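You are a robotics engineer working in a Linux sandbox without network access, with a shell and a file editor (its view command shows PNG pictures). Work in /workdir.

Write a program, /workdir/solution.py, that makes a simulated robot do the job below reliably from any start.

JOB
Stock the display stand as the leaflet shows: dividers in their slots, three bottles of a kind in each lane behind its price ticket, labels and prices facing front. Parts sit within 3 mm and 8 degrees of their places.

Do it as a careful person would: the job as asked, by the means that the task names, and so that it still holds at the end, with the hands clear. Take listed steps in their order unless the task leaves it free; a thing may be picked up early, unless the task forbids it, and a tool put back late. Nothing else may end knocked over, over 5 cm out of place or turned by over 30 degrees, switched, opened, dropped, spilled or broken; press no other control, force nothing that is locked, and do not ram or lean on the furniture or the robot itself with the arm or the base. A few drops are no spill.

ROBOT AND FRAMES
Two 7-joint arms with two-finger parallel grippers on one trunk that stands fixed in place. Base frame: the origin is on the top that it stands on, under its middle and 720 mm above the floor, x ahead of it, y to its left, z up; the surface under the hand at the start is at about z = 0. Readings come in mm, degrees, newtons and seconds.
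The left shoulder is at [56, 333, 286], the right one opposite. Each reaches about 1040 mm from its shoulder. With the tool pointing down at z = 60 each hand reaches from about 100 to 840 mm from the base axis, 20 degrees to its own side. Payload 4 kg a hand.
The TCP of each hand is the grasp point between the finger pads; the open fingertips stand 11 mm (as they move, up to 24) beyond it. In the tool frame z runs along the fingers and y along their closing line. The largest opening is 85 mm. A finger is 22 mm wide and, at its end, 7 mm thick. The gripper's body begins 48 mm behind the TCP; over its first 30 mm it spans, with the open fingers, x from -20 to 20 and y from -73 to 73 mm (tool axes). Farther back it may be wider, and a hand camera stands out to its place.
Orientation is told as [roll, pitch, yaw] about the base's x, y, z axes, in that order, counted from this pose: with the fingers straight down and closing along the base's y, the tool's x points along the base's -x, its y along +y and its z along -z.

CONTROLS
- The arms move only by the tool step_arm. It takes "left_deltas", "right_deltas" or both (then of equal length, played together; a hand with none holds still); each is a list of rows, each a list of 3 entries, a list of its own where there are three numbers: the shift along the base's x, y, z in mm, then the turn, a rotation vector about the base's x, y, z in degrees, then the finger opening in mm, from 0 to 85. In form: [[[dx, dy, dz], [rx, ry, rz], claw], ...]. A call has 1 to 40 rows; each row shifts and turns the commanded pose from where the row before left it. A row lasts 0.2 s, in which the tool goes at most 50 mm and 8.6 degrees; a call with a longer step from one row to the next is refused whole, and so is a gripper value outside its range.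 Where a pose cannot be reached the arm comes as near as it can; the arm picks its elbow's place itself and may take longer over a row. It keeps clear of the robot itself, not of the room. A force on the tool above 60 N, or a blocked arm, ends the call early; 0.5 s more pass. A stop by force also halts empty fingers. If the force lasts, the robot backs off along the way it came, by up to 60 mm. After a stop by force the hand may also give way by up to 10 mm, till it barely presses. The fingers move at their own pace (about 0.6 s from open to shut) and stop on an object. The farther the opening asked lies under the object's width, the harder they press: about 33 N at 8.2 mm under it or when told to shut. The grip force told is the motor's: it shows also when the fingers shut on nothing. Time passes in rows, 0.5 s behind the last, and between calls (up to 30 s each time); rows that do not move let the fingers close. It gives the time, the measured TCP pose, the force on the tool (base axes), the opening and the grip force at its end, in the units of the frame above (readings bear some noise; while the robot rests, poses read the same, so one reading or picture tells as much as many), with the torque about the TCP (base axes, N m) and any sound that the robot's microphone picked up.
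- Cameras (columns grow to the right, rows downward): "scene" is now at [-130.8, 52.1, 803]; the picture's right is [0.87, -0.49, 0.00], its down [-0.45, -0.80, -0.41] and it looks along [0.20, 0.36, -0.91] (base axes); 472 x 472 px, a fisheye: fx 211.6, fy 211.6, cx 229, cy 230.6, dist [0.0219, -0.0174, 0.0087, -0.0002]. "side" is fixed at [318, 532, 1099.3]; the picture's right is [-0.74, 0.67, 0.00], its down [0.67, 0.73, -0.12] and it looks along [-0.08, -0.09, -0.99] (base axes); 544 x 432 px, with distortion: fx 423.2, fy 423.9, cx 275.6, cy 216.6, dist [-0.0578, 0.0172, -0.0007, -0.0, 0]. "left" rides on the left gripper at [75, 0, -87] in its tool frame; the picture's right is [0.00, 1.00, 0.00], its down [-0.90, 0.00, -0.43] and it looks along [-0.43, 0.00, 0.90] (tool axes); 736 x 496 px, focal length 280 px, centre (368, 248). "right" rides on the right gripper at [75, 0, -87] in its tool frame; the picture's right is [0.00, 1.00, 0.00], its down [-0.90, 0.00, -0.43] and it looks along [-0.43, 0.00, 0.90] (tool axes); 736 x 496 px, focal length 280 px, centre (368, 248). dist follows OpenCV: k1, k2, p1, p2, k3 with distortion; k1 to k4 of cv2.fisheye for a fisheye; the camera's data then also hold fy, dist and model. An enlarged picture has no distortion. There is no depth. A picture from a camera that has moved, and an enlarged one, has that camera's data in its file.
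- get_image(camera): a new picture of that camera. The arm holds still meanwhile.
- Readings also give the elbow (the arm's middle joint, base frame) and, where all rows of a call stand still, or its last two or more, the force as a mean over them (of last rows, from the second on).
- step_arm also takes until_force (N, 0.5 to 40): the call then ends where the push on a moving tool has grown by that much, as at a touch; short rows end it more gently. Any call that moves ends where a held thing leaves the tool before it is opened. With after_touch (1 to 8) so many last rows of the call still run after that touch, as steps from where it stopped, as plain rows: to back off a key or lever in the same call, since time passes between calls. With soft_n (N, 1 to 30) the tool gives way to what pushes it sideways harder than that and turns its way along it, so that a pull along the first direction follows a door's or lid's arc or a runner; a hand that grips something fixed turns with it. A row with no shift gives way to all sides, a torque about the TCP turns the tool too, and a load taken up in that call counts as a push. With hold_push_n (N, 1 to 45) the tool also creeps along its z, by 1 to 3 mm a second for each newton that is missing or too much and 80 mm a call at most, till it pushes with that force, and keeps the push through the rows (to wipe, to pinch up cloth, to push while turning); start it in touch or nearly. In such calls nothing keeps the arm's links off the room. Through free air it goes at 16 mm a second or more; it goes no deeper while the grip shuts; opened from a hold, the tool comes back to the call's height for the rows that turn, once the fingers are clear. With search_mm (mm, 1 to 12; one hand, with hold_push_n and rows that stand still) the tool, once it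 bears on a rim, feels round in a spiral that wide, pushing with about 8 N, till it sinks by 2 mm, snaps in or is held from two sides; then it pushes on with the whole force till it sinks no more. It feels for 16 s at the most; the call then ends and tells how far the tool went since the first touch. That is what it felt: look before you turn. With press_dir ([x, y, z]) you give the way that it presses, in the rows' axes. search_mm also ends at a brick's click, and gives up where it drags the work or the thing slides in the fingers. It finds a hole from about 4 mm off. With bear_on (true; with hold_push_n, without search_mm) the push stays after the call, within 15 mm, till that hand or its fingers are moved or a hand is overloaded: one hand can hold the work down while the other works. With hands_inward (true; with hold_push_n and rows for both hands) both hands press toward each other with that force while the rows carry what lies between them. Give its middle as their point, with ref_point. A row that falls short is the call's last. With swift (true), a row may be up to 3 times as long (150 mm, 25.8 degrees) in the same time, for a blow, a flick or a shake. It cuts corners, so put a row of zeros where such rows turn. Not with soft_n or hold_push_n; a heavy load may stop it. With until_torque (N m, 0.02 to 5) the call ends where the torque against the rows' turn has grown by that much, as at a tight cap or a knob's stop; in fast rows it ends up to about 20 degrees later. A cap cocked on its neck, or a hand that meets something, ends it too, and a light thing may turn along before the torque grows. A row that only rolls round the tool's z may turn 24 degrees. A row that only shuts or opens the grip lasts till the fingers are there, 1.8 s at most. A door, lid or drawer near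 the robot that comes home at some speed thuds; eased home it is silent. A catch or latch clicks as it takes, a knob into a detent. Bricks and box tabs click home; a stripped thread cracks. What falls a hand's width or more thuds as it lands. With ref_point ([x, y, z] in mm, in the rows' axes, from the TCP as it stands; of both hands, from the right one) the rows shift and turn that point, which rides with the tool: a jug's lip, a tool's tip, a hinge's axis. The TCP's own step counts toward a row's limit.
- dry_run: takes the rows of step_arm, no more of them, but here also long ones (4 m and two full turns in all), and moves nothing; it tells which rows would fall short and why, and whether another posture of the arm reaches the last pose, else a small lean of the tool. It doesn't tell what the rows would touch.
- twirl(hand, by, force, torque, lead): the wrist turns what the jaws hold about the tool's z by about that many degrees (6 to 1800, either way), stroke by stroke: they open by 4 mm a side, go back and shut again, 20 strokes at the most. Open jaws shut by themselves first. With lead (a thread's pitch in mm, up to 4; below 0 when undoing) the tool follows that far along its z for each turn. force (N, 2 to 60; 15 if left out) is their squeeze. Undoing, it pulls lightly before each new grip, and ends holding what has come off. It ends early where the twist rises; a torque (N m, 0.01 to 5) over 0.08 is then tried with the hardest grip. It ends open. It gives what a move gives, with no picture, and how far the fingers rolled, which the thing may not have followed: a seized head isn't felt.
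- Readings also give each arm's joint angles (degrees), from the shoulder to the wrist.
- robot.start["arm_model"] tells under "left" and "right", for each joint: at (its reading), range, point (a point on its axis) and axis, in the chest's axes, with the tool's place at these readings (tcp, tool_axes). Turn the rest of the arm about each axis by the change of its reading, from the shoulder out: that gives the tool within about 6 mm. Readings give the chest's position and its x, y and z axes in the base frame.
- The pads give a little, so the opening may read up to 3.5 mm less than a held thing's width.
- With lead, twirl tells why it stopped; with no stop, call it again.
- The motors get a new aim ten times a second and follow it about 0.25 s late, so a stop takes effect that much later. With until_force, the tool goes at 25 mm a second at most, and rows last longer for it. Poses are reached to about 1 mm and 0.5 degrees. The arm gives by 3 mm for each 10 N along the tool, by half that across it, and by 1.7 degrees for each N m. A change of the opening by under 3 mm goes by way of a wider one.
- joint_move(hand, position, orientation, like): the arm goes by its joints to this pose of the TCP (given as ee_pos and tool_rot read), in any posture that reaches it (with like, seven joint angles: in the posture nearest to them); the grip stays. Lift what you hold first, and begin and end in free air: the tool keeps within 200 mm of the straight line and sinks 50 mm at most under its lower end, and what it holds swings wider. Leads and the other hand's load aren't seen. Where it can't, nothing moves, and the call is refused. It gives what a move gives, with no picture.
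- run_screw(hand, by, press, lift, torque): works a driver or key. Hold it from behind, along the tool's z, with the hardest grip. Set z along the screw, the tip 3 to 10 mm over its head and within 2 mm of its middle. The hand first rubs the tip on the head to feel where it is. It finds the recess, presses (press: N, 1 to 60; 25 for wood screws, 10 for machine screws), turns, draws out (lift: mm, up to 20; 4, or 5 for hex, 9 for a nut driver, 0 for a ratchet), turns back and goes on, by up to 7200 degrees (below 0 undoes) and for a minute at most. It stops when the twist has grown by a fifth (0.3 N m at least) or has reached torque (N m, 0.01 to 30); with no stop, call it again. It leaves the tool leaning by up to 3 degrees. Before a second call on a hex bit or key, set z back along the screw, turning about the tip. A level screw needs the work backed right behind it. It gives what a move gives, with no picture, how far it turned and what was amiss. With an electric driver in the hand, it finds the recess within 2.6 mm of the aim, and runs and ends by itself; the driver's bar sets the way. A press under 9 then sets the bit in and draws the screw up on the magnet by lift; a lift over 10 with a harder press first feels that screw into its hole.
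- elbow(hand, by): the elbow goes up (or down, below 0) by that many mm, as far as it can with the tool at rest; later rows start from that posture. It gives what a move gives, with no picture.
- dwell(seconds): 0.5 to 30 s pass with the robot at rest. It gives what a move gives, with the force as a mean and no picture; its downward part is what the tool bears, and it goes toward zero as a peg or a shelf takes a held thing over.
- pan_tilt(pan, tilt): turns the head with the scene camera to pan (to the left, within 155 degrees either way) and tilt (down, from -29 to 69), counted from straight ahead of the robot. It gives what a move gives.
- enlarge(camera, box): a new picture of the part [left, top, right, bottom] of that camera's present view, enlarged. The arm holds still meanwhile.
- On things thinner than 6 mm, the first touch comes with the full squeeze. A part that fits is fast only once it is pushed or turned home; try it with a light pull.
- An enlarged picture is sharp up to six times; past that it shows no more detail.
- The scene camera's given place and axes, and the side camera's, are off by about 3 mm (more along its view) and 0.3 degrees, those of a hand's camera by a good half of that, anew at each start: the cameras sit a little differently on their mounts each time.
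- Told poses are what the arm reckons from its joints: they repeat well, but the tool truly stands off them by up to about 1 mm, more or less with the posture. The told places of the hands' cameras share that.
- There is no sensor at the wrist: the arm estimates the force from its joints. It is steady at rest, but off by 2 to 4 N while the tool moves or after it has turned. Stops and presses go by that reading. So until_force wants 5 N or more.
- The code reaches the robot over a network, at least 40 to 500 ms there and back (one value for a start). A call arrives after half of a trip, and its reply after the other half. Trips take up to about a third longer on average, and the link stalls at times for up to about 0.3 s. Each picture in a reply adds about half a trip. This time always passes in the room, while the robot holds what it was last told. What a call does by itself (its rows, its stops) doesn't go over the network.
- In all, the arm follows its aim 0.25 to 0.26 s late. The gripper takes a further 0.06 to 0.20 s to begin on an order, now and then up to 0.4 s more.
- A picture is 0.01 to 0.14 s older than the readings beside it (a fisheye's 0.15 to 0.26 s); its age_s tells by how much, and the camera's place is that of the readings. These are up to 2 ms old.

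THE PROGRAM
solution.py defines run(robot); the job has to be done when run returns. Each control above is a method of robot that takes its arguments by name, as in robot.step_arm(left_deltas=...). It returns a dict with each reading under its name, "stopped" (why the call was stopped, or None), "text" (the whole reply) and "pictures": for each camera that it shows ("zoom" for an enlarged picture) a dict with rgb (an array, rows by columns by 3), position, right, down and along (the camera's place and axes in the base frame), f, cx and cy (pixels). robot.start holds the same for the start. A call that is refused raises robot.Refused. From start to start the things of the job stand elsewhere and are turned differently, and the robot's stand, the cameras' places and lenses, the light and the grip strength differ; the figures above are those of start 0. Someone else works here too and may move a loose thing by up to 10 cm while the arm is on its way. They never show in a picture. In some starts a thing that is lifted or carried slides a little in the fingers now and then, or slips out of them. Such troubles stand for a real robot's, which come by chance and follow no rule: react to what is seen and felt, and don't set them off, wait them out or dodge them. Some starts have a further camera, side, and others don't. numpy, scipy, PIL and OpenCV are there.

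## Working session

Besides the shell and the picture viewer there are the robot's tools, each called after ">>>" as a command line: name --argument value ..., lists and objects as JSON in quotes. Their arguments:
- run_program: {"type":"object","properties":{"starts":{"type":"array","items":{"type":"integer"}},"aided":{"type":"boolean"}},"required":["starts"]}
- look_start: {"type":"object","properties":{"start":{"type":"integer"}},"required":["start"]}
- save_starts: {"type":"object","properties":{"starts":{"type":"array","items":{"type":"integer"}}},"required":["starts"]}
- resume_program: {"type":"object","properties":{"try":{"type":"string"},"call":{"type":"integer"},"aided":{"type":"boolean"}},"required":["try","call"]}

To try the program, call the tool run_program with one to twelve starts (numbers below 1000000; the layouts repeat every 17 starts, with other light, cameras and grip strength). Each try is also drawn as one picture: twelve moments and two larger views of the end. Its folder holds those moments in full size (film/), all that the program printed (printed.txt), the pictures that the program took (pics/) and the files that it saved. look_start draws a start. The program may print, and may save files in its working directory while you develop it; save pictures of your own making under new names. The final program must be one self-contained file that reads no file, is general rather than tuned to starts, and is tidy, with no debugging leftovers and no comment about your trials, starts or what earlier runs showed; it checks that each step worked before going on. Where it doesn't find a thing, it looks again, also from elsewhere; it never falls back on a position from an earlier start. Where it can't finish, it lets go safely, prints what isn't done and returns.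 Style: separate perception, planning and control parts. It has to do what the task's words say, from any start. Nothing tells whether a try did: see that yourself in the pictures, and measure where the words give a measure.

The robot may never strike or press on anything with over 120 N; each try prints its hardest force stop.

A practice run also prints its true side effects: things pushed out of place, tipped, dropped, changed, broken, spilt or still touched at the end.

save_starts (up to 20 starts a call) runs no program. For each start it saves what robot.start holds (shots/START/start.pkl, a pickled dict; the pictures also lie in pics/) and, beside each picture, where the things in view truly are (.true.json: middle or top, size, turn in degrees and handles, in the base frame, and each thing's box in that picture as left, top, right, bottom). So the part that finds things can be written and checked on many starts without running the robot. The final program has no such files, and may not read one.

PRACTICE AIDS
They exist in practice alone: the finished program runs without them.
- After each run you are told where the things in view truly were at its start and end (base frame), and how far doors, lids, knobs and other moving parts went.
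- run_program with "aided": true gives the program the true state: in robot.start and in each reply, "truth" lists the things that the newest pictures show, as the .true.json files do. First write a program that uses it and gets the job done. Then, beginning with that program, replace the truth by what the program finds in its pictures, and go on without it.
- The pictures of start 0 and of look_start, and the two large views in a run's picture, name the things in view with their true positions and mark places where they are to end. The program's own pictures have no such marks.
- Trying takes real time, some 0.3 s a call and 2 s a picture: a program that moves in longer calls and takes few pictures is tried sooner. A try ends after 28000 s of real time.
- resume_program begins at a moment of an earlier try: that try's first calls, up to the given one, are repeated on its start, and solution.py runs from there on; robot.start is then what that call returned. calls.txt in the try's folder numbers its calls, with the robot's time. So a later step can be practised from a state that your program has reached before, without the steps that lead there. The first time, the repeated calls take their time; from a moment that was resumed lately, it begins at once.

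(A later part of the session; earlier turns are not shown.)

View /workdir/v/a.png

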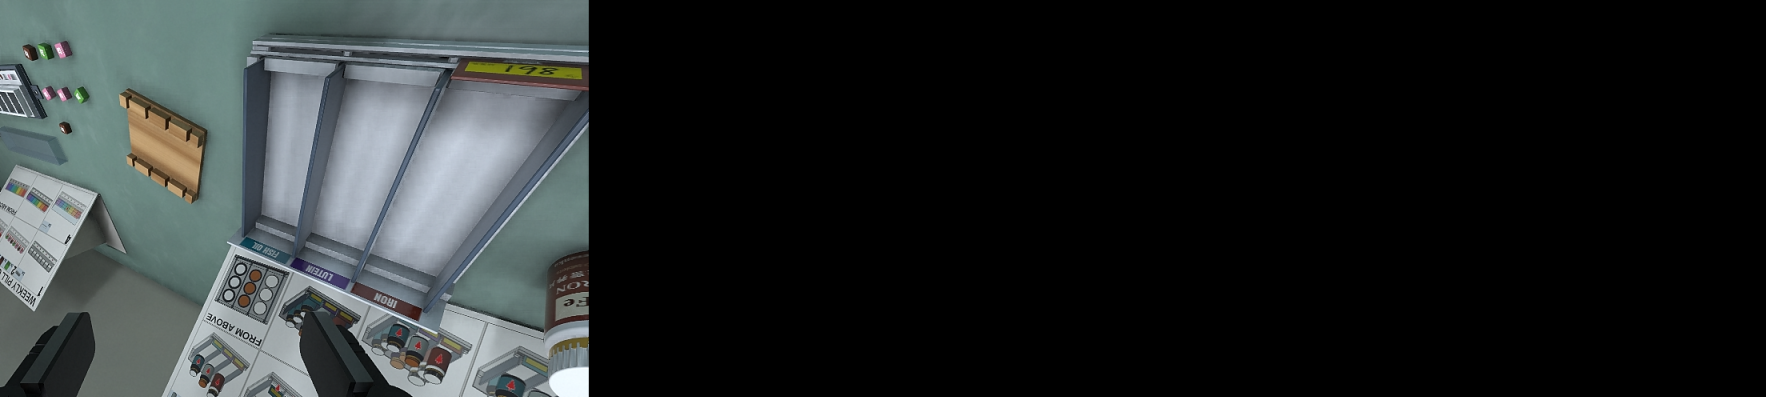

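```bash
cd /workdir && wc -l src/*.py && cat src/32_grasps.py
```

```text
    16 src/00_head.py
    79 src/10_geometry.py
   163 src/12_solids.py
    22 src/14_gripper.py
   157 src/16_parts.py
   257 src/20_view.py
    53 src/22_label.py
   113 src/24_spot.py
   646 src/26_scene.py
    96 src/30_kinematics.py
   166 src/32_grasps.py
   240 src/34_planner.py
   125 src/40_control.py
   294 src/42_hands.py
   236 src/50_job.py
  2663 total
CAMERA_AND_WRIST = [block((55, 100), (-22, 22), (-125, -75)), block((35, 80), (-48, 48), (-180, -110)),
                    block((-54, -30), (-17, 17), (-123, -83)), cylinder(45, -350, -92, 8)]


def hand_solids(opening):
    return gripper_solids(opening) + CAMERA_AND_WRIST


@functools.lru_cache(None)
def hand_points(opening):
    """Points all over the gripper, its camera and the wrist, in the tool frame."""
    return np.vstack([solid.edge_points(10)[0] for solid in gripper_solids(opening)]
                     + [solid.edge_points(25)[0] for solid in CAMERA_AND_WRIST]
                     + [solid.corners for solid in hand_solids(opening)])


def clearance(poses, points, solids, enough=20.0):
    """For each pose of the tool, the room that its points keep from the solids."""
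    points = moved_by_each(np.asarray(poses), points)
    room, low, high = np.full(points.shape[:2], enough), points.min((0, 1)) - enough, points.max((0, 1)) + enough
    for solid in solids:
        first, last = solid.corners.min(0), solid.corners.max(0)
        if (first < high).all() and (last > low).all():
            near = ((points > first - enough) & (points < last + enough)).all(-1)
            room[near] = np.minimum(room[near], solid.distance(points[near]))
    return room.min(1)


def roomiest(poses, points, solids, enough=20.0):
    """The index of the first of some tool poses that has enough room, or else of the one with the most."""
    return clearance(poses, points, solids, enough).argmax()


@dataclass(eq=False)
class Grasp:
    """The tool's pose in a part's frame, the part's width there, and the opening to come and go with.

    With a final grasp the part can be set into the stand. Over the length "wedge" the fingertips
    may brush what stands beside the part.
    """
    pose: np.ndarray
    width: float
    opening: float
    cost: float
    final: bool = False
    wedge: float = 0.0

    @property
    def fingers(self):
        return self.width, self.opening, self.wedge

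    @property
    def points(self):
        return closing_points(*self.fingers)


@functools.lru_cache(None)
def closing_points(width, opening, wedge):
    """The open hand and the shut fingers, whose very tips may touch what a part lies on."""
    shut = hand_points(width)
    return np.vstack([hand_points(opening), shut[shut[:, 2] > -20] - 3 * Z]) - wedge * Z


def pinch(point, yaw, lean, depth, width):
    """The tool leaning about its closing line, its pads on a point and reaching depth below it."""
    beyond = (depth - 11 * abs(np.sin(np.radians(lean)))) / np.cos(np.radians(lean))
    return upright(*point, yaw) @ turn(Y * lean) @ TOOL_DOWN @ shift(z=beyond - fingertip(width))


def cap_grasps(bottle):
    width, cap = round(2 * bottle.cap_radius), Z * (bottle.height - 9)
    return [Grasp(pinch(cap, yaw, lean, 10 + abs(lean) / 15, width), width, width + 8, abs(lean), True)
            for yaw in range(0, 360, 15) for lean in range(-60, 61, 15)]


def side_grasps(bottle):
    """A lying bottle held across its body or cap: fully, by the fingertips, or, in a lane, by its upper side."""
    rings = [(bottle.radius, height) for height in (20, 40, bottle.label[1] - 6)]
    rings.append((bottle.cap_radius, bottle.height - 9))
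    grasps = []
    for (radius, height), yaw, half in itertools.product(rings, range(0, 360, 15), (0, 180)):
        width, chord = round(2 * radius), round(2 * np.sqrt(radius**2 - 12**2))
        ways = [(lean, depth, width, width + spare, cost + abs(lean), 0)
                for depth, spare, cost in ((8, 8, 110), (1, 4, 170)) for lean in (-20, 0, 20)]
        ways.append((0, -12, chord - 2, min(chord + 4, 47.5), 250, 9))
        for lean, depth, width, opening, cost, wedge in ways:
            pose = upright(0, 0, height, yaw) @ turn(Y * (90 + lean)) @ pinch(0 * Z, half, 0, depth, width)
            grasps.append(Grasp(pose, width, opening, cost + abs(height - 50) / 5, wedge=wedge))
    return grasps


def face_grasps(plate):
    """A plate pinched between its faces: over its top edge, or else over one of the others."""
    offsets, depth, most = ((0, -12, 12, -30, 30, -55, 55), 13, 40) if plate is DIVIDER else ((0,), 9, 60)
    grasps = []
    for x, yaw, lean in itertools.product(offsets, (0, 180), range(-most, most + 1, 10)):
        pose = pinch((x, 0, plate.height - depth), yaw, lean, depth + abs(lean) / 15, plate.thickness)
        corner = moved(inverse(pose), (np.sign(pose[0, 0]) * plate.length / 2, 0, plate.height)) - CAMERA
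        end_in_sight = -0.55 < corner[0] / corner[2] < 0.2
        grasps.append(Grasp(pose, plate.thickness, 14, abs(lean) + abs(x) / 2 + 30 * (not end_in_sight), True))
    for roll, yaw, lean in itertools.product((-90, 90, 180), (0, 180), (-30, 0, 30)):
        edge = (plate.height if roll == 180 else plate.length) / 2
        pose = shift(z=plate.height / 2) @ turn(Y * roll) @ pinch(Z * (edge - 8), yaw, lean, 8, plate.thickness)
        grasps.append(Grasp(pose, plate.thickness, 14, 20 + abs(lean) / 2 + edge / 3, False))
    return grasps


def edge_grasps(plate):
    """A plate held between two opposite edges: as it lies flat, or a ticket as it stands."""
    ways = ([(x, 0, plate.height) for x in (0, -25, 25, -60, 60)] if plate is DIVIDER
            else [(0, 0, plate.height), (0, 90, plate.length)])
    middle, depth = shift(z=plate.height / 2), plate.thickness / 2 + 2
    grasps = [Grasp(middle @ turn(X * side) @ pinch(X * x, yaw + half, lean, depth, width),
                    width, width + 10, 30 + 2 * abs(lean) + abs(x) / 2, wedge=2.2)
              for x, yaw, width in ways for side in (-90, 90) for half in (0, 180) for lean in (-20, 0, 20)]
    if plate is TICKET:
        grasps += [Grasp(pinch(Z * (plate.height - 12), yaw, lean, 12, plate.length), plate.length, plate.length + 12,
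                         10 + abs(lean) / 3, False) for yaw in (-90, 90) for lean in range(-60, 61, 15)]
    return grasps


def presses(plate):
    """Tool poses with the shut fingertips on a fallen plate, on its highest edge if it slopes, and their costs."""
    shape, up, shares = plate.shape, np.sign(plate.pose[2, 1]), np.array([0, -0.25, 0.25, -0.5, 0.5])
    offsets = grid(shares * shape.length, [0], shares * shape.height)
    points = moved(plate.pose, offsets + (0, up * shape.thickness / 2, shape.height / 2))
    highest = np.flatnonzero(points[:, 2] > points[:, 2].max() - 2.5)
    ways = list(itertools.product(highest, range(0, 360, 30), (0, -25, 25)))
    tools = [pinch(points[index], heading(plate.pose[:3, 0]) + yaw, lean, 0, 0) for index, yaw, lean in ways]
    return np.array(tools), np.array([np.linalg.norm(offsets[index]) / 3 + abs(lean) for index, _, lean in ways])


@functools.lru_cache(None)
def grasps_of(shape):
    kinds = (cap_grasps, side_grasps) if isinstance(shape, BottleShape) else (face_grasps, edge_grasps)
    return [grasp for kind in kinds for grasp in kind(shape)]


@functools.lru_cache(None)
def handover_costs(plate):
    """What it costs to pass a plate from each grasp (rows) to each grasp of the other hand (columns)."""
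    grasps = grasps_of(plate)
    takers = np.array([grasp.pose for grasp in grasps if grasp.width == plate.thickness])
    costs = np.full((len(grasps), len(grasps)), np.inf)
    for row, giver in zip(costs, grasps):
        angles = angle_between(giver.pose[:3, 2], takers[:, :3, 2])
        apart = np.flatnonzero((angles > 55) & (angles < 125))
        if len(apart):
            solids = hand_solids(giver.width) + gripper_solids(giver.opening)
            room = clearance(inverse(giver.pose) @ takers[apart], hand_points(24), solids)
            row[apart] = np.where(room > 3, 150 + 4 * (20 - room) + abs(angles[apart] - 95), np.inf)
    return costs + [grasp.cost for grasp in grasps]


class Load:
    """A part in a hand: its pose in the tool frame, as gripped and as last seen, and where it could be put back."""

    def __init__(self, part, grasp, pose, origin=None):
        self.part, self.grasp, self.origin = part, grasp, origin
        self.gripped = self.pose = pose

    @property
    def points(self):
        return np.vstack([hand_points(self.grasp.width), moved(self.pose, self.part.shape.skin)])
```

```bash
cd /workdir && cat src/50_job.py
```

```text
# ======================================================================================
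# The job
# ======================================================================================

class Job:
    """Works through the leaflet. After a setback it puts down what it holds, looks at everything again and goes on."""

    # (bearing toward the arm's own side, distance from its base, spin of the tool)
    STATIONS = ((40, 300, -120), (35, 480, 0), (40, 300, 0), (40, 300, 120),
                (-40, 300, 120), (-40, 300, 0), (-35, 480, 0), (-40, 300, -120))
    FURTHER_STATIONS = ((-45, 520, -70), (-10, 560, -140), (0, 400, 60), (20, 560, 140), (70, 520, 70), (85, 350, -60))
    ALL_ROUND = ((-120, 16), (0, 16), (120, 16))
    SIDES_AND_FRONT = ((-115, 28), (115, 28), (0, 42))
    STAGE_ENDS = (4, 7, 10, 13, 16)
    # How many mm a bottle may be off: in each round of corrections to its own row, and while later rows are filled.
    SLACKS, LATER_SLACK = (1.8, 2.0, 2.3, 2.6, 2.9), 2.5
    TOLERANCE = SLACKS[-1]
    MOST_SETBACKS, MOST_SETBACKS_IN_A_ROW = 40, 12

    def __init__(self, robot):
        self.robot = robot
        self.arms = [Arm(robot, "left"), Arm(robot, "right")]
        self.planner = Planner(self.arms)
        self.hands = Hands(self.planner)
        self.calibrated = set()

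    @property
    def scene(self):
        return self.planner.scene

    def stocked(self):
        return [place for place in self.scene.places if self.scene.occupant(place)] if self.scene else []

    def run(self):
        progress = [0]
        while not self._try(self.free_hands, self.survey, self.stock):
            progress.append(max(progress[-1], len(self.stocked())))
            if len(progress) > self.MOST_SETBACKS or progress.count(progress[-1]) > self.MOST_SETBACKS_IN_A_ROW:
                break
        self._try(self.free_hands)
        for arm in self.arms:
            self._try(functools.partial(self.hands.park, arm))
        self.report()

    def _try(self, *steps):
        try:
            for step in steps:
                step()
        except (Setback, self.robot.Refused) as trouble:
            print(f"Setback: {trouble}")
        except (ValueError, IndexError, cv2.error) as error:
            print(f"Setback: what was seen could not be evaluated ({error})")
        else:
            return True
        return False

    def free_hands(self):
        """Puts a held part back, or on the table; at worst it is lowered till it touches, and let go."""
        for arm in self.arms:
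            if arm.load:
                self._try(functools.partial(self.hands.park, self.planner.other(arm)))
                self._try(functools.partial(self.hands.set_down, arm, arm.load.origin))
            if arm.load:
                arm.creep(shift(z=-arm.pose[2, 3]) @ arm.pose)
            if arm.claw == 0:
                self.hands.let_go(arm, arm.opening + 12)
            self.hands.rise(arm)

    def survey(self):
        """Finds the stand and all the parts, from further stations too if something is missing."""
        views = {arm: [] for arm in self.arms}
        for stations in (self.STATIONS, self.FURTHER_STATIONS):
            for arm in sorted(self.arms, key=lambda arm: arm is not self.hands.active):
                views[arm] += [self.hands.look_from(arm, *station) for station in stations]
            lacking = self._read_survey(views)
            if not lacking:
                return
        if self.scene is None or "the stand" in lacking:
            raise Setback(f"not found: {', '.join(lacking)}")
        print(f"Not found so far: {', '.join(lacking)}")

    def _read_survey(self, views):
        """Brings the scene up to date from each arm's views; returns the names of what isn't found."""
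        for arm in self.arms:
            if arm not in self.calibrated:
                arm.calibration.white = guess_white(views[arm])
            for view in views[arm]:
                view.calibrate(arm.calibration)
        every_view, stocked = sum(views.values(), []), self.stocked()
        stand = find_stand(every_view, self.scene and self.scene.stand, stocked)
        if stand is None:
            return ["the stand"]
        if self.scene is None:
            products = read_lanes(every_view, stand)
            if products is None:
                return ["the lanes' headers"]
            self.planner.scene = Scene(stand, products)
        self.scene.move_stand(stand)
        for arm in sorted(set(self.arms) - self.calibrated, key=lambda arm: arm is not self.hands.active):
            self._calibrate(arm, views[arm])
        if stocked:
            every_view += self.inspect()[1]
        self.scene.survey(every_view)
        return sorted({place.name for place in self.scene.places if self.scene.missing(place)})

    def _calibrate(self, arm, views):
        close_views = self.hands.look_at_stand(arm, self.ALL_ROUND)
        mount, disagreement = find_mount(close_views, self.scene.stand)
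        if disagreement > 2.5:
            raise Setback(f"the {arm.side} camera's views of the stand disagree")
        arm.calibration.mount, arm.calibration.white = mount, find_white(close_views, self.scene.stand)
        self.calibrated.add(arm)
        for view in views:
            view.calibrate(arm.calibration)

    def inspect(self):
        """Measures what is in the stand and reads the foremost labels; returns whether all is there, and the views."""
        arm = self.hands.active
        views = self.hands.look_at_stand(arm, self.SIDES_AND_FRONT)
        complete = self.scene.inspect(views)
        for bottle in self.scene.foremost_bottles():
            self.scene.inspect_print(bottle, arm.look(moved(bottle.pose, bottle.shape.core)))
        for ticket in self.scene.unread_tickets():
            lines = [towards(heading(-ticket.pose[:3, 1]) + azimuth, 40) for azimuth in range(-50, 51, 25)]
            self.scene.inspect_print(ticket, self.hands.look_at(arm, TICKET, ticket.pose, lines, 260, arm.pose))
        return complete, views

    def stock(self):
        """Takes the leaflet's steps in order; each is inspected, and put right, before the next."""
        places = self.scene.places
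        for first, end in zip((0, *self.STAGE_ENDS), self.STAGE_ENDS):
            for slack in self.SLACKS:
                current = [] if any(map(self.scene.occupant, places[end:])) else places[first:end]
                slacks = {place: slack if place in current else max(slack, self.LATER_SLACK) for place in places[:end]}
                wrong = [place for place in slacks if not self.scene.is_filled(place, slacks[place])]
                for place in wrong:
                    self.fill(place)
                if wrong and not self.inspect()[0]:
                    raise Setback("the stand does not look as it should")
            if not all(self.scene.is_filled(place, self.TOLERANCE) for place in places[:end]):
                raise Setback("a part will not stay in its place")

    def fill(self, place):
        if place.is_bottle and self.scene.is_filled(place, 6) and self.touch_up(place):
            return
        for _ in range(8):
            if self.deliver(self.fetch(place), place):
                return
        raise Setback(f"no {place.name} could be brought to its place")

    def touch_up(self, place):
        """Puts right a bottle that is only slightly off its place; False if it has to be taken out for that."""
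        choice = self._confirmed_choice([self.scene.occupant(place)], place)
        if choice is None or choice.pose is None:
            return self.scene.is_filled(place, self.TOLERANCE)
        self.hands.adjust(choice.arm, choice.part, choice.grasp, self.scene.stand @ place.pose)
        return True

    def _confirmed_choice(self, parts, place):
        """The planner's best choice that the robot confirms to be in reach, or None."""
        for _ in range(30):
            choice = self.planner.choose(parts, place, self.hands.active)
            if choice is None:
                break
            arm, part, grasp, pose = choice
            self.hands.call(arm, part.pose @ grasp.pose)
            if self.hands.can_take(arm, part, grasp, None if pose is None else self.scene.stand @ pose):
                return choice
        return None

    def _choose(self, parts, place):
        """The choice for one of some parts or, if no hand gets at them, for a neighbour that is in the way."""
        for group in [parts] + [[neighbour] for neighbour in self.scene.neighbours(parts)]:
            choice = self._confirmed_choice(group, place)
            if choice:
                return choice
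        self.scene.refuted += [part.at(part.pose) for part in parts]
        raise Setback(f"no {place.name} is in reach")

    def draw_out(self, plate):
        """Draws a plate into the open if it has fallen where the fingers can hardly get round it."""
        examiner = None
        for _ in range(6):
            drag = self.planner.drag(plate)
            if drag is None:
                return
            self.hands.call(drag.arm, drag.tool)
            if drag.arm is examiner:
                self.hands.drag(plate, *drag)
            self.hands.examine(drag.arm, plate, drag.tool)
            examiner = drag.arm

    def fetch(self, place):
        """Picks up a part that belongs in a place, or is in its way; returns the arm that holds it."""
        for part in self.scene.candidates(place):
            self.draw_out(part)
        arm, part, grasp, _ = self._choose(self.scene.candidates(place), place)
        for _ in range(4):
            examined, expected = (arm, part), part.pose
            views = self.hands.examine(arm, part, part.pose @ grasp.pose)
            if not part.stands or np.linalg.norm(turn_between(part.pose, expected)) > 12:
                arm, part, grasp, _ = self._choose([part], place)
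            if (arm, part) == examined:
                break
        self.hands.take(arm, part, grasp, views)
        self.hands.lift(arm)
        return arm

    def deliver(self, arm, place):
        """Sets the held part into its place, and tells whether it did; a bottle may have to be regrasped first."""
        for _ in range(6):
            load = arm.load
            costs, poses = self.planner.placings(arm, load.part, place)
            index = grasps_of(load.part.shape).index(load.grasp)
            if costs[index] < np.inf:
                tool = self.scene.stand @ poses[index] @ inverse(load.pose)
                if arm.can_follow(*self.planner.route(arm, tool, load)):
                    self.hands.insert(arm, poses[index])
                    return True
                self.planner.shun(arm, tool)
            if load.part.is_bottle or not load.part.is_like(place):
                self.hands.set_down(arm)
                return False
            arm = self.hands.hand_over(arm, place)
        raise Setback(f"the {place.name} cannot be brought to its place")

    def report(self):
        if self.scene is None:
            print("Not done: the stand was not found.")
            return
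        left = [place.name for place in self.scene.places if not self.scene.is_filled(place, 3.0)]
        print(f"Not done: {', '.join(left)}." if left else "The stand is stocked.")


def run(robot):
    Job(robot).run()
```

```bash
cd /workdir && cat src/42_hands.py
```

```text
class Hands:
    """The steps that the two arms can take. One arm works while the other waits at its side."""

    RING_RADIUS, RING_HEIGHT = 420.0, 380.0
    # The height at which a part enters its place, and for each try: how far to the right and to the
    # back it is aimed, and how far above the floor it may stop and still be let go.
    INSERTIONS = {
        DIVIDER: (22, [(0, 0.8, 2.5), (0, 1.8, 2.5), (1.2, 1.5, 6), (-1.2, 1.5, 6), (0, 2.8, 6.5), (0, 0, 11)]),
        TICKET: (13, [(0, 0, 3.5), (0, 0, 6.5), (1.5, 0.8, 6.5), (-1.5, -0.8, 6.5),
                      (1.5, -0.8, 6.5), (-1.5, 0.8, 6.5)]),
        BottleShape: (22, [(0, 0, 4), (0, 0, 4), (0, 1.5, 6), (0, -1.5, 8)])}

    def __init__(self, planner):
        self.planner, self.active = planner, None

    @property
    def scene(self):
        return self.planner.scene

    def _station(self, arm, bearing, spin):
        """A pose high above everything, on a ring round the arm's base."""
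        return arm.reach.station(bearing, self.RING_RADIUS, self.RING_HEIGHT, np.clip(spin, -150, 150))

    def travel(self, arm, goal, down=True):
        """Goes to a goal or to a pose straight above it; it feels its way wherever it sinks among things."""
        up, across, _ = self.planner.route(arm, goal, arm.load)
        trouble = arm.follow(up, across)
        if not trouble and down and gap(across[-1], goal) > 1 and arm.creep(goal) > 4:
            trouble = "something is in the way"
        if trouble:
            self.planner.shun(arm, goal)
            raise Setback(f"the {arm.side} arm stopped: {trouble}")

    def rise(self, arm):
        """Brings an empty hand up from among the things; where the robot is in its way, it goes forward first."""
        for detour in ((0, 0, 0), (50, 0, 15), (0, 0, 80), (80, 0, 0)):
            if arm.pose[2, 3] > self.RING_HEIGHT - 70:
                break
            start = shift(*detour) @ arm.pose
            above = self._station(arm, arm.reach.bearing(start), arm.last_joint)
            arm.follow([start], *self.planner.route(arm, above, None, start)[:2])
        if arm.pose[2, 3] < 250:
            raise Setback(f"the {arm.side} arm cannot rise")

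    def _swing_round(self, arm, bearing, spin):
        self.rise(arm)
        arm.reposture(self._station(arm, bearing, spin))

    def park(self, arm):
        if abs(arm.reach.bearing(arm.pose) - 90 * arm.outward) > 5 or arm.pose[2, 3] < self.RING_HEIGHT - 10:
            self._swing_round(arm, 90 * arm.outward, np.clip(arm.last_joint, -90, 90))

    def face(self, arm, tool):
        """Brings an arm into a fresh posture near a pose, if it is far from it or has wound itself up."""
        bearing = arm.outward * np.clip(arm.outward * arm.reach.bearing(tool), -50, 90)
        if abs(bearing - arm.reach.bearing(arm.pose)) > 80 or arm.twist > 55:
            self._swing_round(arm, bearing, arm.reach.spin(tool))

    def call(self, arm, tool):
        """Makes an arm the working one, about to go to a pose."""
        self.park(self.planner.other(arm))
        self.face(arm, tool)
        self.active = arm

    def look_from(self, arm, bearing, radius, spin):
        """A whole view from high up; the bearing counts toward the arm's own side."""
        station = arm.reach.station(bearing * arm.outward, radius, self.RING_HEIGHT, spin)
        self.call(arm, station)
        arm.claw = WIDE_OPEN
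        self.travel(arm, station)
        return arm.look()

    def look_at(self, arm, shape, pose, lines, distance, near):
        """An enlarged view of a thing from one of some directions."""
        arm.claw = WIDE_OPEN
        for _ in range(8):
            for tool in self.planner.viewpoints(arm, moved(pose, shape.extent), lines, distance, near)[:1]:
                if arm.can_follow(*self.planner.route(arm, tool, None)):
                    self.travel(arm, tool)
                    return arm.look(moved(pose, shape.corners))
                self.planner.shun(arm, tool)
        raise Setback(f"the {arm.side} arm finds no place to look from")

    def look_at_stand(self, arm, directions):
        """Views of the stand from (azimuth, tilt) directions, where azimuth 0 is its front."""
        stand = self.scene.stand
        over = self._station(arm, heading(stand[:3, 3] - arm.reach.shoulder), 0)
        self.call(arm, over)
        return [self.look_at(arm, STAND, stand, [towards(heading(-stand[:3, 1]) + azimuth, tilt)], 310,
                             over @ turn(Z * arm.last_joint)) for azimuth, tilt in directions]

    def examine(self, arm, part, near):
        """Measures a part and reads its label, from as many sides as that takes; returns the views."""
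        views, lines, others = [], self.planner.sight_lines(arm, part), self.planner.things(arm, part)
        placed = part.clarity > CLEAR and part not in self.scene.loose()
        while len(lines) and len(views) < 3:
            views.append(self.look_at(arm, part.shape, part.pose, lines, 270, near))
            if not measure(part, views, others, 10):
                self.scene.refuted.append(part.at(part.pose))
                raise Setback(f"the {part.name} is not where it was")
            labelled = part.is_bottle and part.tilt < 20
            if labelled and not placed:
                find_front(part, views, others)
            if (part.clarity > CLEAR or not labelled) and (part.stands or len(views) > 1):
                break
            lines = lines[angle_between(lines, views[-1].eye - part.middle) > 35]
        return views

    def _approach(self, arm, tool):
        """Where a hand begins to move straight in on a grasp; farther out if the other hand offers the part."""
        return tool @ shift(z=-HOVER * (2 if self.planner.other(arm).load else 1))

    def can_take(self, arm, part, grasp, goal):
        """Whether the robot confirms the way to a grasp and, if a goal is given, on to there."""
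        tool = part.pose @ grasp.pose
        legs = [*self.planner.route(arm, self._approach(arm, tool), None), [tool]]
        arm.claw = grasp.opening + 6.0
        possible = arm.can_follow(*legs)
        if possible and goal is not None:
            start, tool, load = tool, goal @ grasp.pose, Load(part, grasp, inverse(grasp.pose))
            possible = arm.can_follow(*legs, *self.planner.route(arm, tool, load, start))
        if not possible:
            self.planner.shun(arm, tool)
        return possible

    def take(self, arm, part, grasp, views):
        """Measures a part once more from right above it, and grips it."""
        others = self.planner.things(arm, part)
        room = clearance([part.pose @ grasp.pose], grasp.points, others + self.planner.body)[0]
        arm.claw = float(min(grasp.opening + 2 * np.clip(room - 4, 0, 7), WIDE_OPEN))
        self.travel(arm, self._approach(arm, part.pose @ grasp.pose))
        if self.planner.other(arm).load:
            arm.creep(part.pose @ grasp.pose @ shift(z=-HOVER))
        if not measure(part, [arm.look()] + ([] if part.is_bottle and part.stands else views), others, 6):
            raise Setback(f"the {part.name} is not where it was")
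        tool = part.pose @ grasp.pose
        if part.is_bottle and grasp.wedge:
            tool = self.scene.centred_in_lane(tool)
        arm.move([tool @ shift(z=-30)])
        short = arm.creep(tool)
        if short < 3.5:
            arm.grip(0)
        if short >= 3.5 or not arm.holds(grasp.width):
            self.planner.shun(arm, tool)
            self.let_go(arm, max(arm.opening + 6, grasp.opening))
            raise Setback(f"the {arm.side} hand did not get hold of the {part.name}")
        self.scene.parts.remove(part)
        origin = part.pose if part.stands and part.pose[2, 3] < 20 and not self.scene.over_stand(part.middle) else None
        arm.load = Load(part, grasp, between_pads(inverse(arm.pose) @ tool) @ inverse(grasp.pose), origin)

    def lift(self, arm):
        arm.move([shift(z=25) @ arm.pose], stride=8)

    def _check_load(self, arm):
        """Brings the held part's pose in the hand up to date; returns a whole view."""
        load, view = arm.load, arm.look()
        if load.grasp.final and load.part.is_bottle:
            bottle = load.part.at(arm.pose @ load.pose)
            load.pose = inverse(arm.pose) @ see_held_bottle(bottle, view, self.scene.solids())
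        elif load.grasp.final:
            plate, corners = load.part.at(arm.pose @ load.gripped), load.part.shape.corners
            near_end = moved(plate.pose, corners[corners[:, 0] * load.gripped[0, 0] > 0])
            load.pose = inverse(arm.pose) @ see_held_plate(plate, arm.look(near_end))
        return view

    def let_go(self, arm, opening):
        arm.load = None
        arm.ease_open(opening)
        arm.follow([arm.pose @ shift(z=-HOVER)], stride=12)

    def _release(self, arm, pose):
        load, arm.load = arm.load, None
        part = load.part.at(pose)
        self.scene.parts.append(part)
        if part.is_bottle and part.stands:
            self._true_up(arm, load, part)
        self.let_go(arm, load.grasp.opening)

    def _true_up(self, arm, load, bottle):
        """Opens the hand and looks at the bottle. If that has gone aside, it is gripped again and shifted back."""
        for limit in (1.5, 1.8, 2.2) if self.scene.over_stand(bottle.middle) else (3.0, 3.0):
            arm.ease_open(load.grasp.opening)
            seen = see_released_bottle(bottle, arm.look(), self.scene.solids(bottle))
            if gap(seen, bottle.pose) < limit:
                break
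            arm.grip(0)
            if not arm.holds(load.grasp.width):
                break
            in_hand = between_pads(inverse(arm.pose) @ seen @ inverse(load.pose)) @ load.pose
            self._shuffle(arm, bottle.pose @ inverse(in_hand))

    @staticmethod
    def _shuffle(arm, tool):
        """Moves a held bottle a little, barely lifting it."""
        arm.move([shift(z=1.5) @ tool], stride=1.5)
        arm.creep(shift(z=-0.3) @ tool, stride=1.0)

    def adjust(self, arm, bottle, grasp, goal):
        """Shifts and turns a standing bottle by as much as it was seen to be off a nearby pose."""
        correction = inverse(bottle.pose) @ goal
        self.take(arm, bottle, grasp, [])
        self._shuffle(arm, bottle.pose @ correction @ inverse(arm.load.pose))
        self._release(arm, bottle.pose @ correction)

    def drag(self, plate, arm, tool, way, pose):
        """Draws a fallen plate along under the tips of the shut fingers."""
        arm.claw = 0.0
        self.planner.shun(arm, tool)
        self.travel(arm, tool @ shift(z=-HOVER))
        arm.move([tool @ shift(z=-25)])
        if arm.creep(tool @ shift(z=8), stride=2) > 22:
            raise Setback(f"the {arm.side} hand does not get at the {plate.name}")
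        arm.follow([shift(*way) @ arm.pose], stride=3, hold_push_n=8, press_dir=[0, 0, -1])
        arm.follow([arm.pose @ shift(z=-HOVER)], stride=12)
        plate.pose = pose

    def insert(self, arm, pose):
        """Sets the held part into the stand, at a pose in the stand's frame."""
        load = arm.load
        entry, tries = self.INSERTIONS.get(load.part.shape, self.INSERTIONS[BottleShape])

        def aim(height, right=0.0, back=0.0):
            return self.scene.stand @ shift(right, back, height) @ pose @ inverse(load.pose)

        def freest(height, backs, enough):
            return backs[roomiest([aim(height, back=back) for back in backs], load.points, self.scene.solids(), enough)]

        def check():
            view = self._check_load(arm)
            if not self.scene.measure_stand(view, load.part.at(arm.pose @ load.pose).solids):
                raise Setback("the stand is not where it was")

        self.travel(arm, aim(entry + 32), down=False)
        check()
        above = aim(entry + 12, back=freest(entry + 12, (0, -2, 2, -4, 4), 4.5))
        arm.move([raised(above, arm.pose[2, 3])])
        arm.creep(above)
        yielding = freest(8, (0, -0.5, 0.5, -1, 1), 1.2) if load.part.is_bottle else 0
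        for right, back, allowance in tries:
            check()
            arm.creep(aim(entry + 3, right, back + yielding))
            arm.creep(aim(-0.7, right, back + yielding), stride=2)
            if arm.pose[2, 3] - aim(0)[2, 3] < allowance:
                return self._release(arm, self.scene.stand @ shift(y=yielding) @ pose)
            arm.move([shift(z=12) @ arm.pose], stride=8)
        self.planner.shun(arm, aim(0))
        raise Setback(f"the {load.part.name} does not go into its place")

    def set_down(self, arm, pose=None):
        """Puts the held part down at a pose, or else on a bare spot of the table."""
        self._check_load(arm)
        for _ in range(10):
            pose = self.planner.resting_pose(arm) if pose is None else pose
            if pose is None:
                break
            tool = pose @ inverse(arm.load.pose)
            if arm.can_follow(*self.planner.route(arm, tool, arm.load)):
                self.travel(arm, shift(z=25) @ tool)
                arm.creep(shift(z=-2) @ tool, stride=2)
                return self._release(arm, pose)
            self.planner.shun(arm, tool)
            pose = None
        raise Setback(f"there is no spot for the {arm.load.part.name}")

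    def hand_over(self, giver, place):
        """Passes the held plate to the other hand, and returns that one's arm."""
        taker, part, meeting = self.planner.other(giver), giver.load.part, self.planner.handover(giver, place)
        if meeting is None:
            raise Setback(f"there is no way to pass the {part.name} on")
        grasp, pose = meeting
        self.travel(giver, pose @ inverse(giver.load.pose))
        part.pose = giver.pose @ giver.load.pose
        self.scene.parts.append(part)
        self._swing_round(taker, 20 * taker.outward, taker.reach.spin(pose @ grasp.pose))
        views = self.examine(taker, part, pose @ grasp.pose)
        giver.load.gripped = giver.load.pose = inverse(giver.pose) @ part.pose
        if not self.can_take(taker, part, grasp, None):
            self.scene.parts.remove(part)
            self.park(taker)
            return giver
        self.take(taker, part, grasp, views)
        self.let_go(giver, giver.load.grasp.opening)
        giver.follow([giver.pose @ shift(z=-HOVER)])
        self.travel(giver, self._station(giver, 20 * giver.outward, giver.last_joint))
        self.park(giver)
        self.active = taker
        return taker


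def between_pads(offset):
    """What is left of a part's offset from its grasp once the pads have centred it."""
    return shift(offset[0, 3], 0, offset[2, 3]) @ turn(Y * turn_between(np.eye(4), offset)[1])
```

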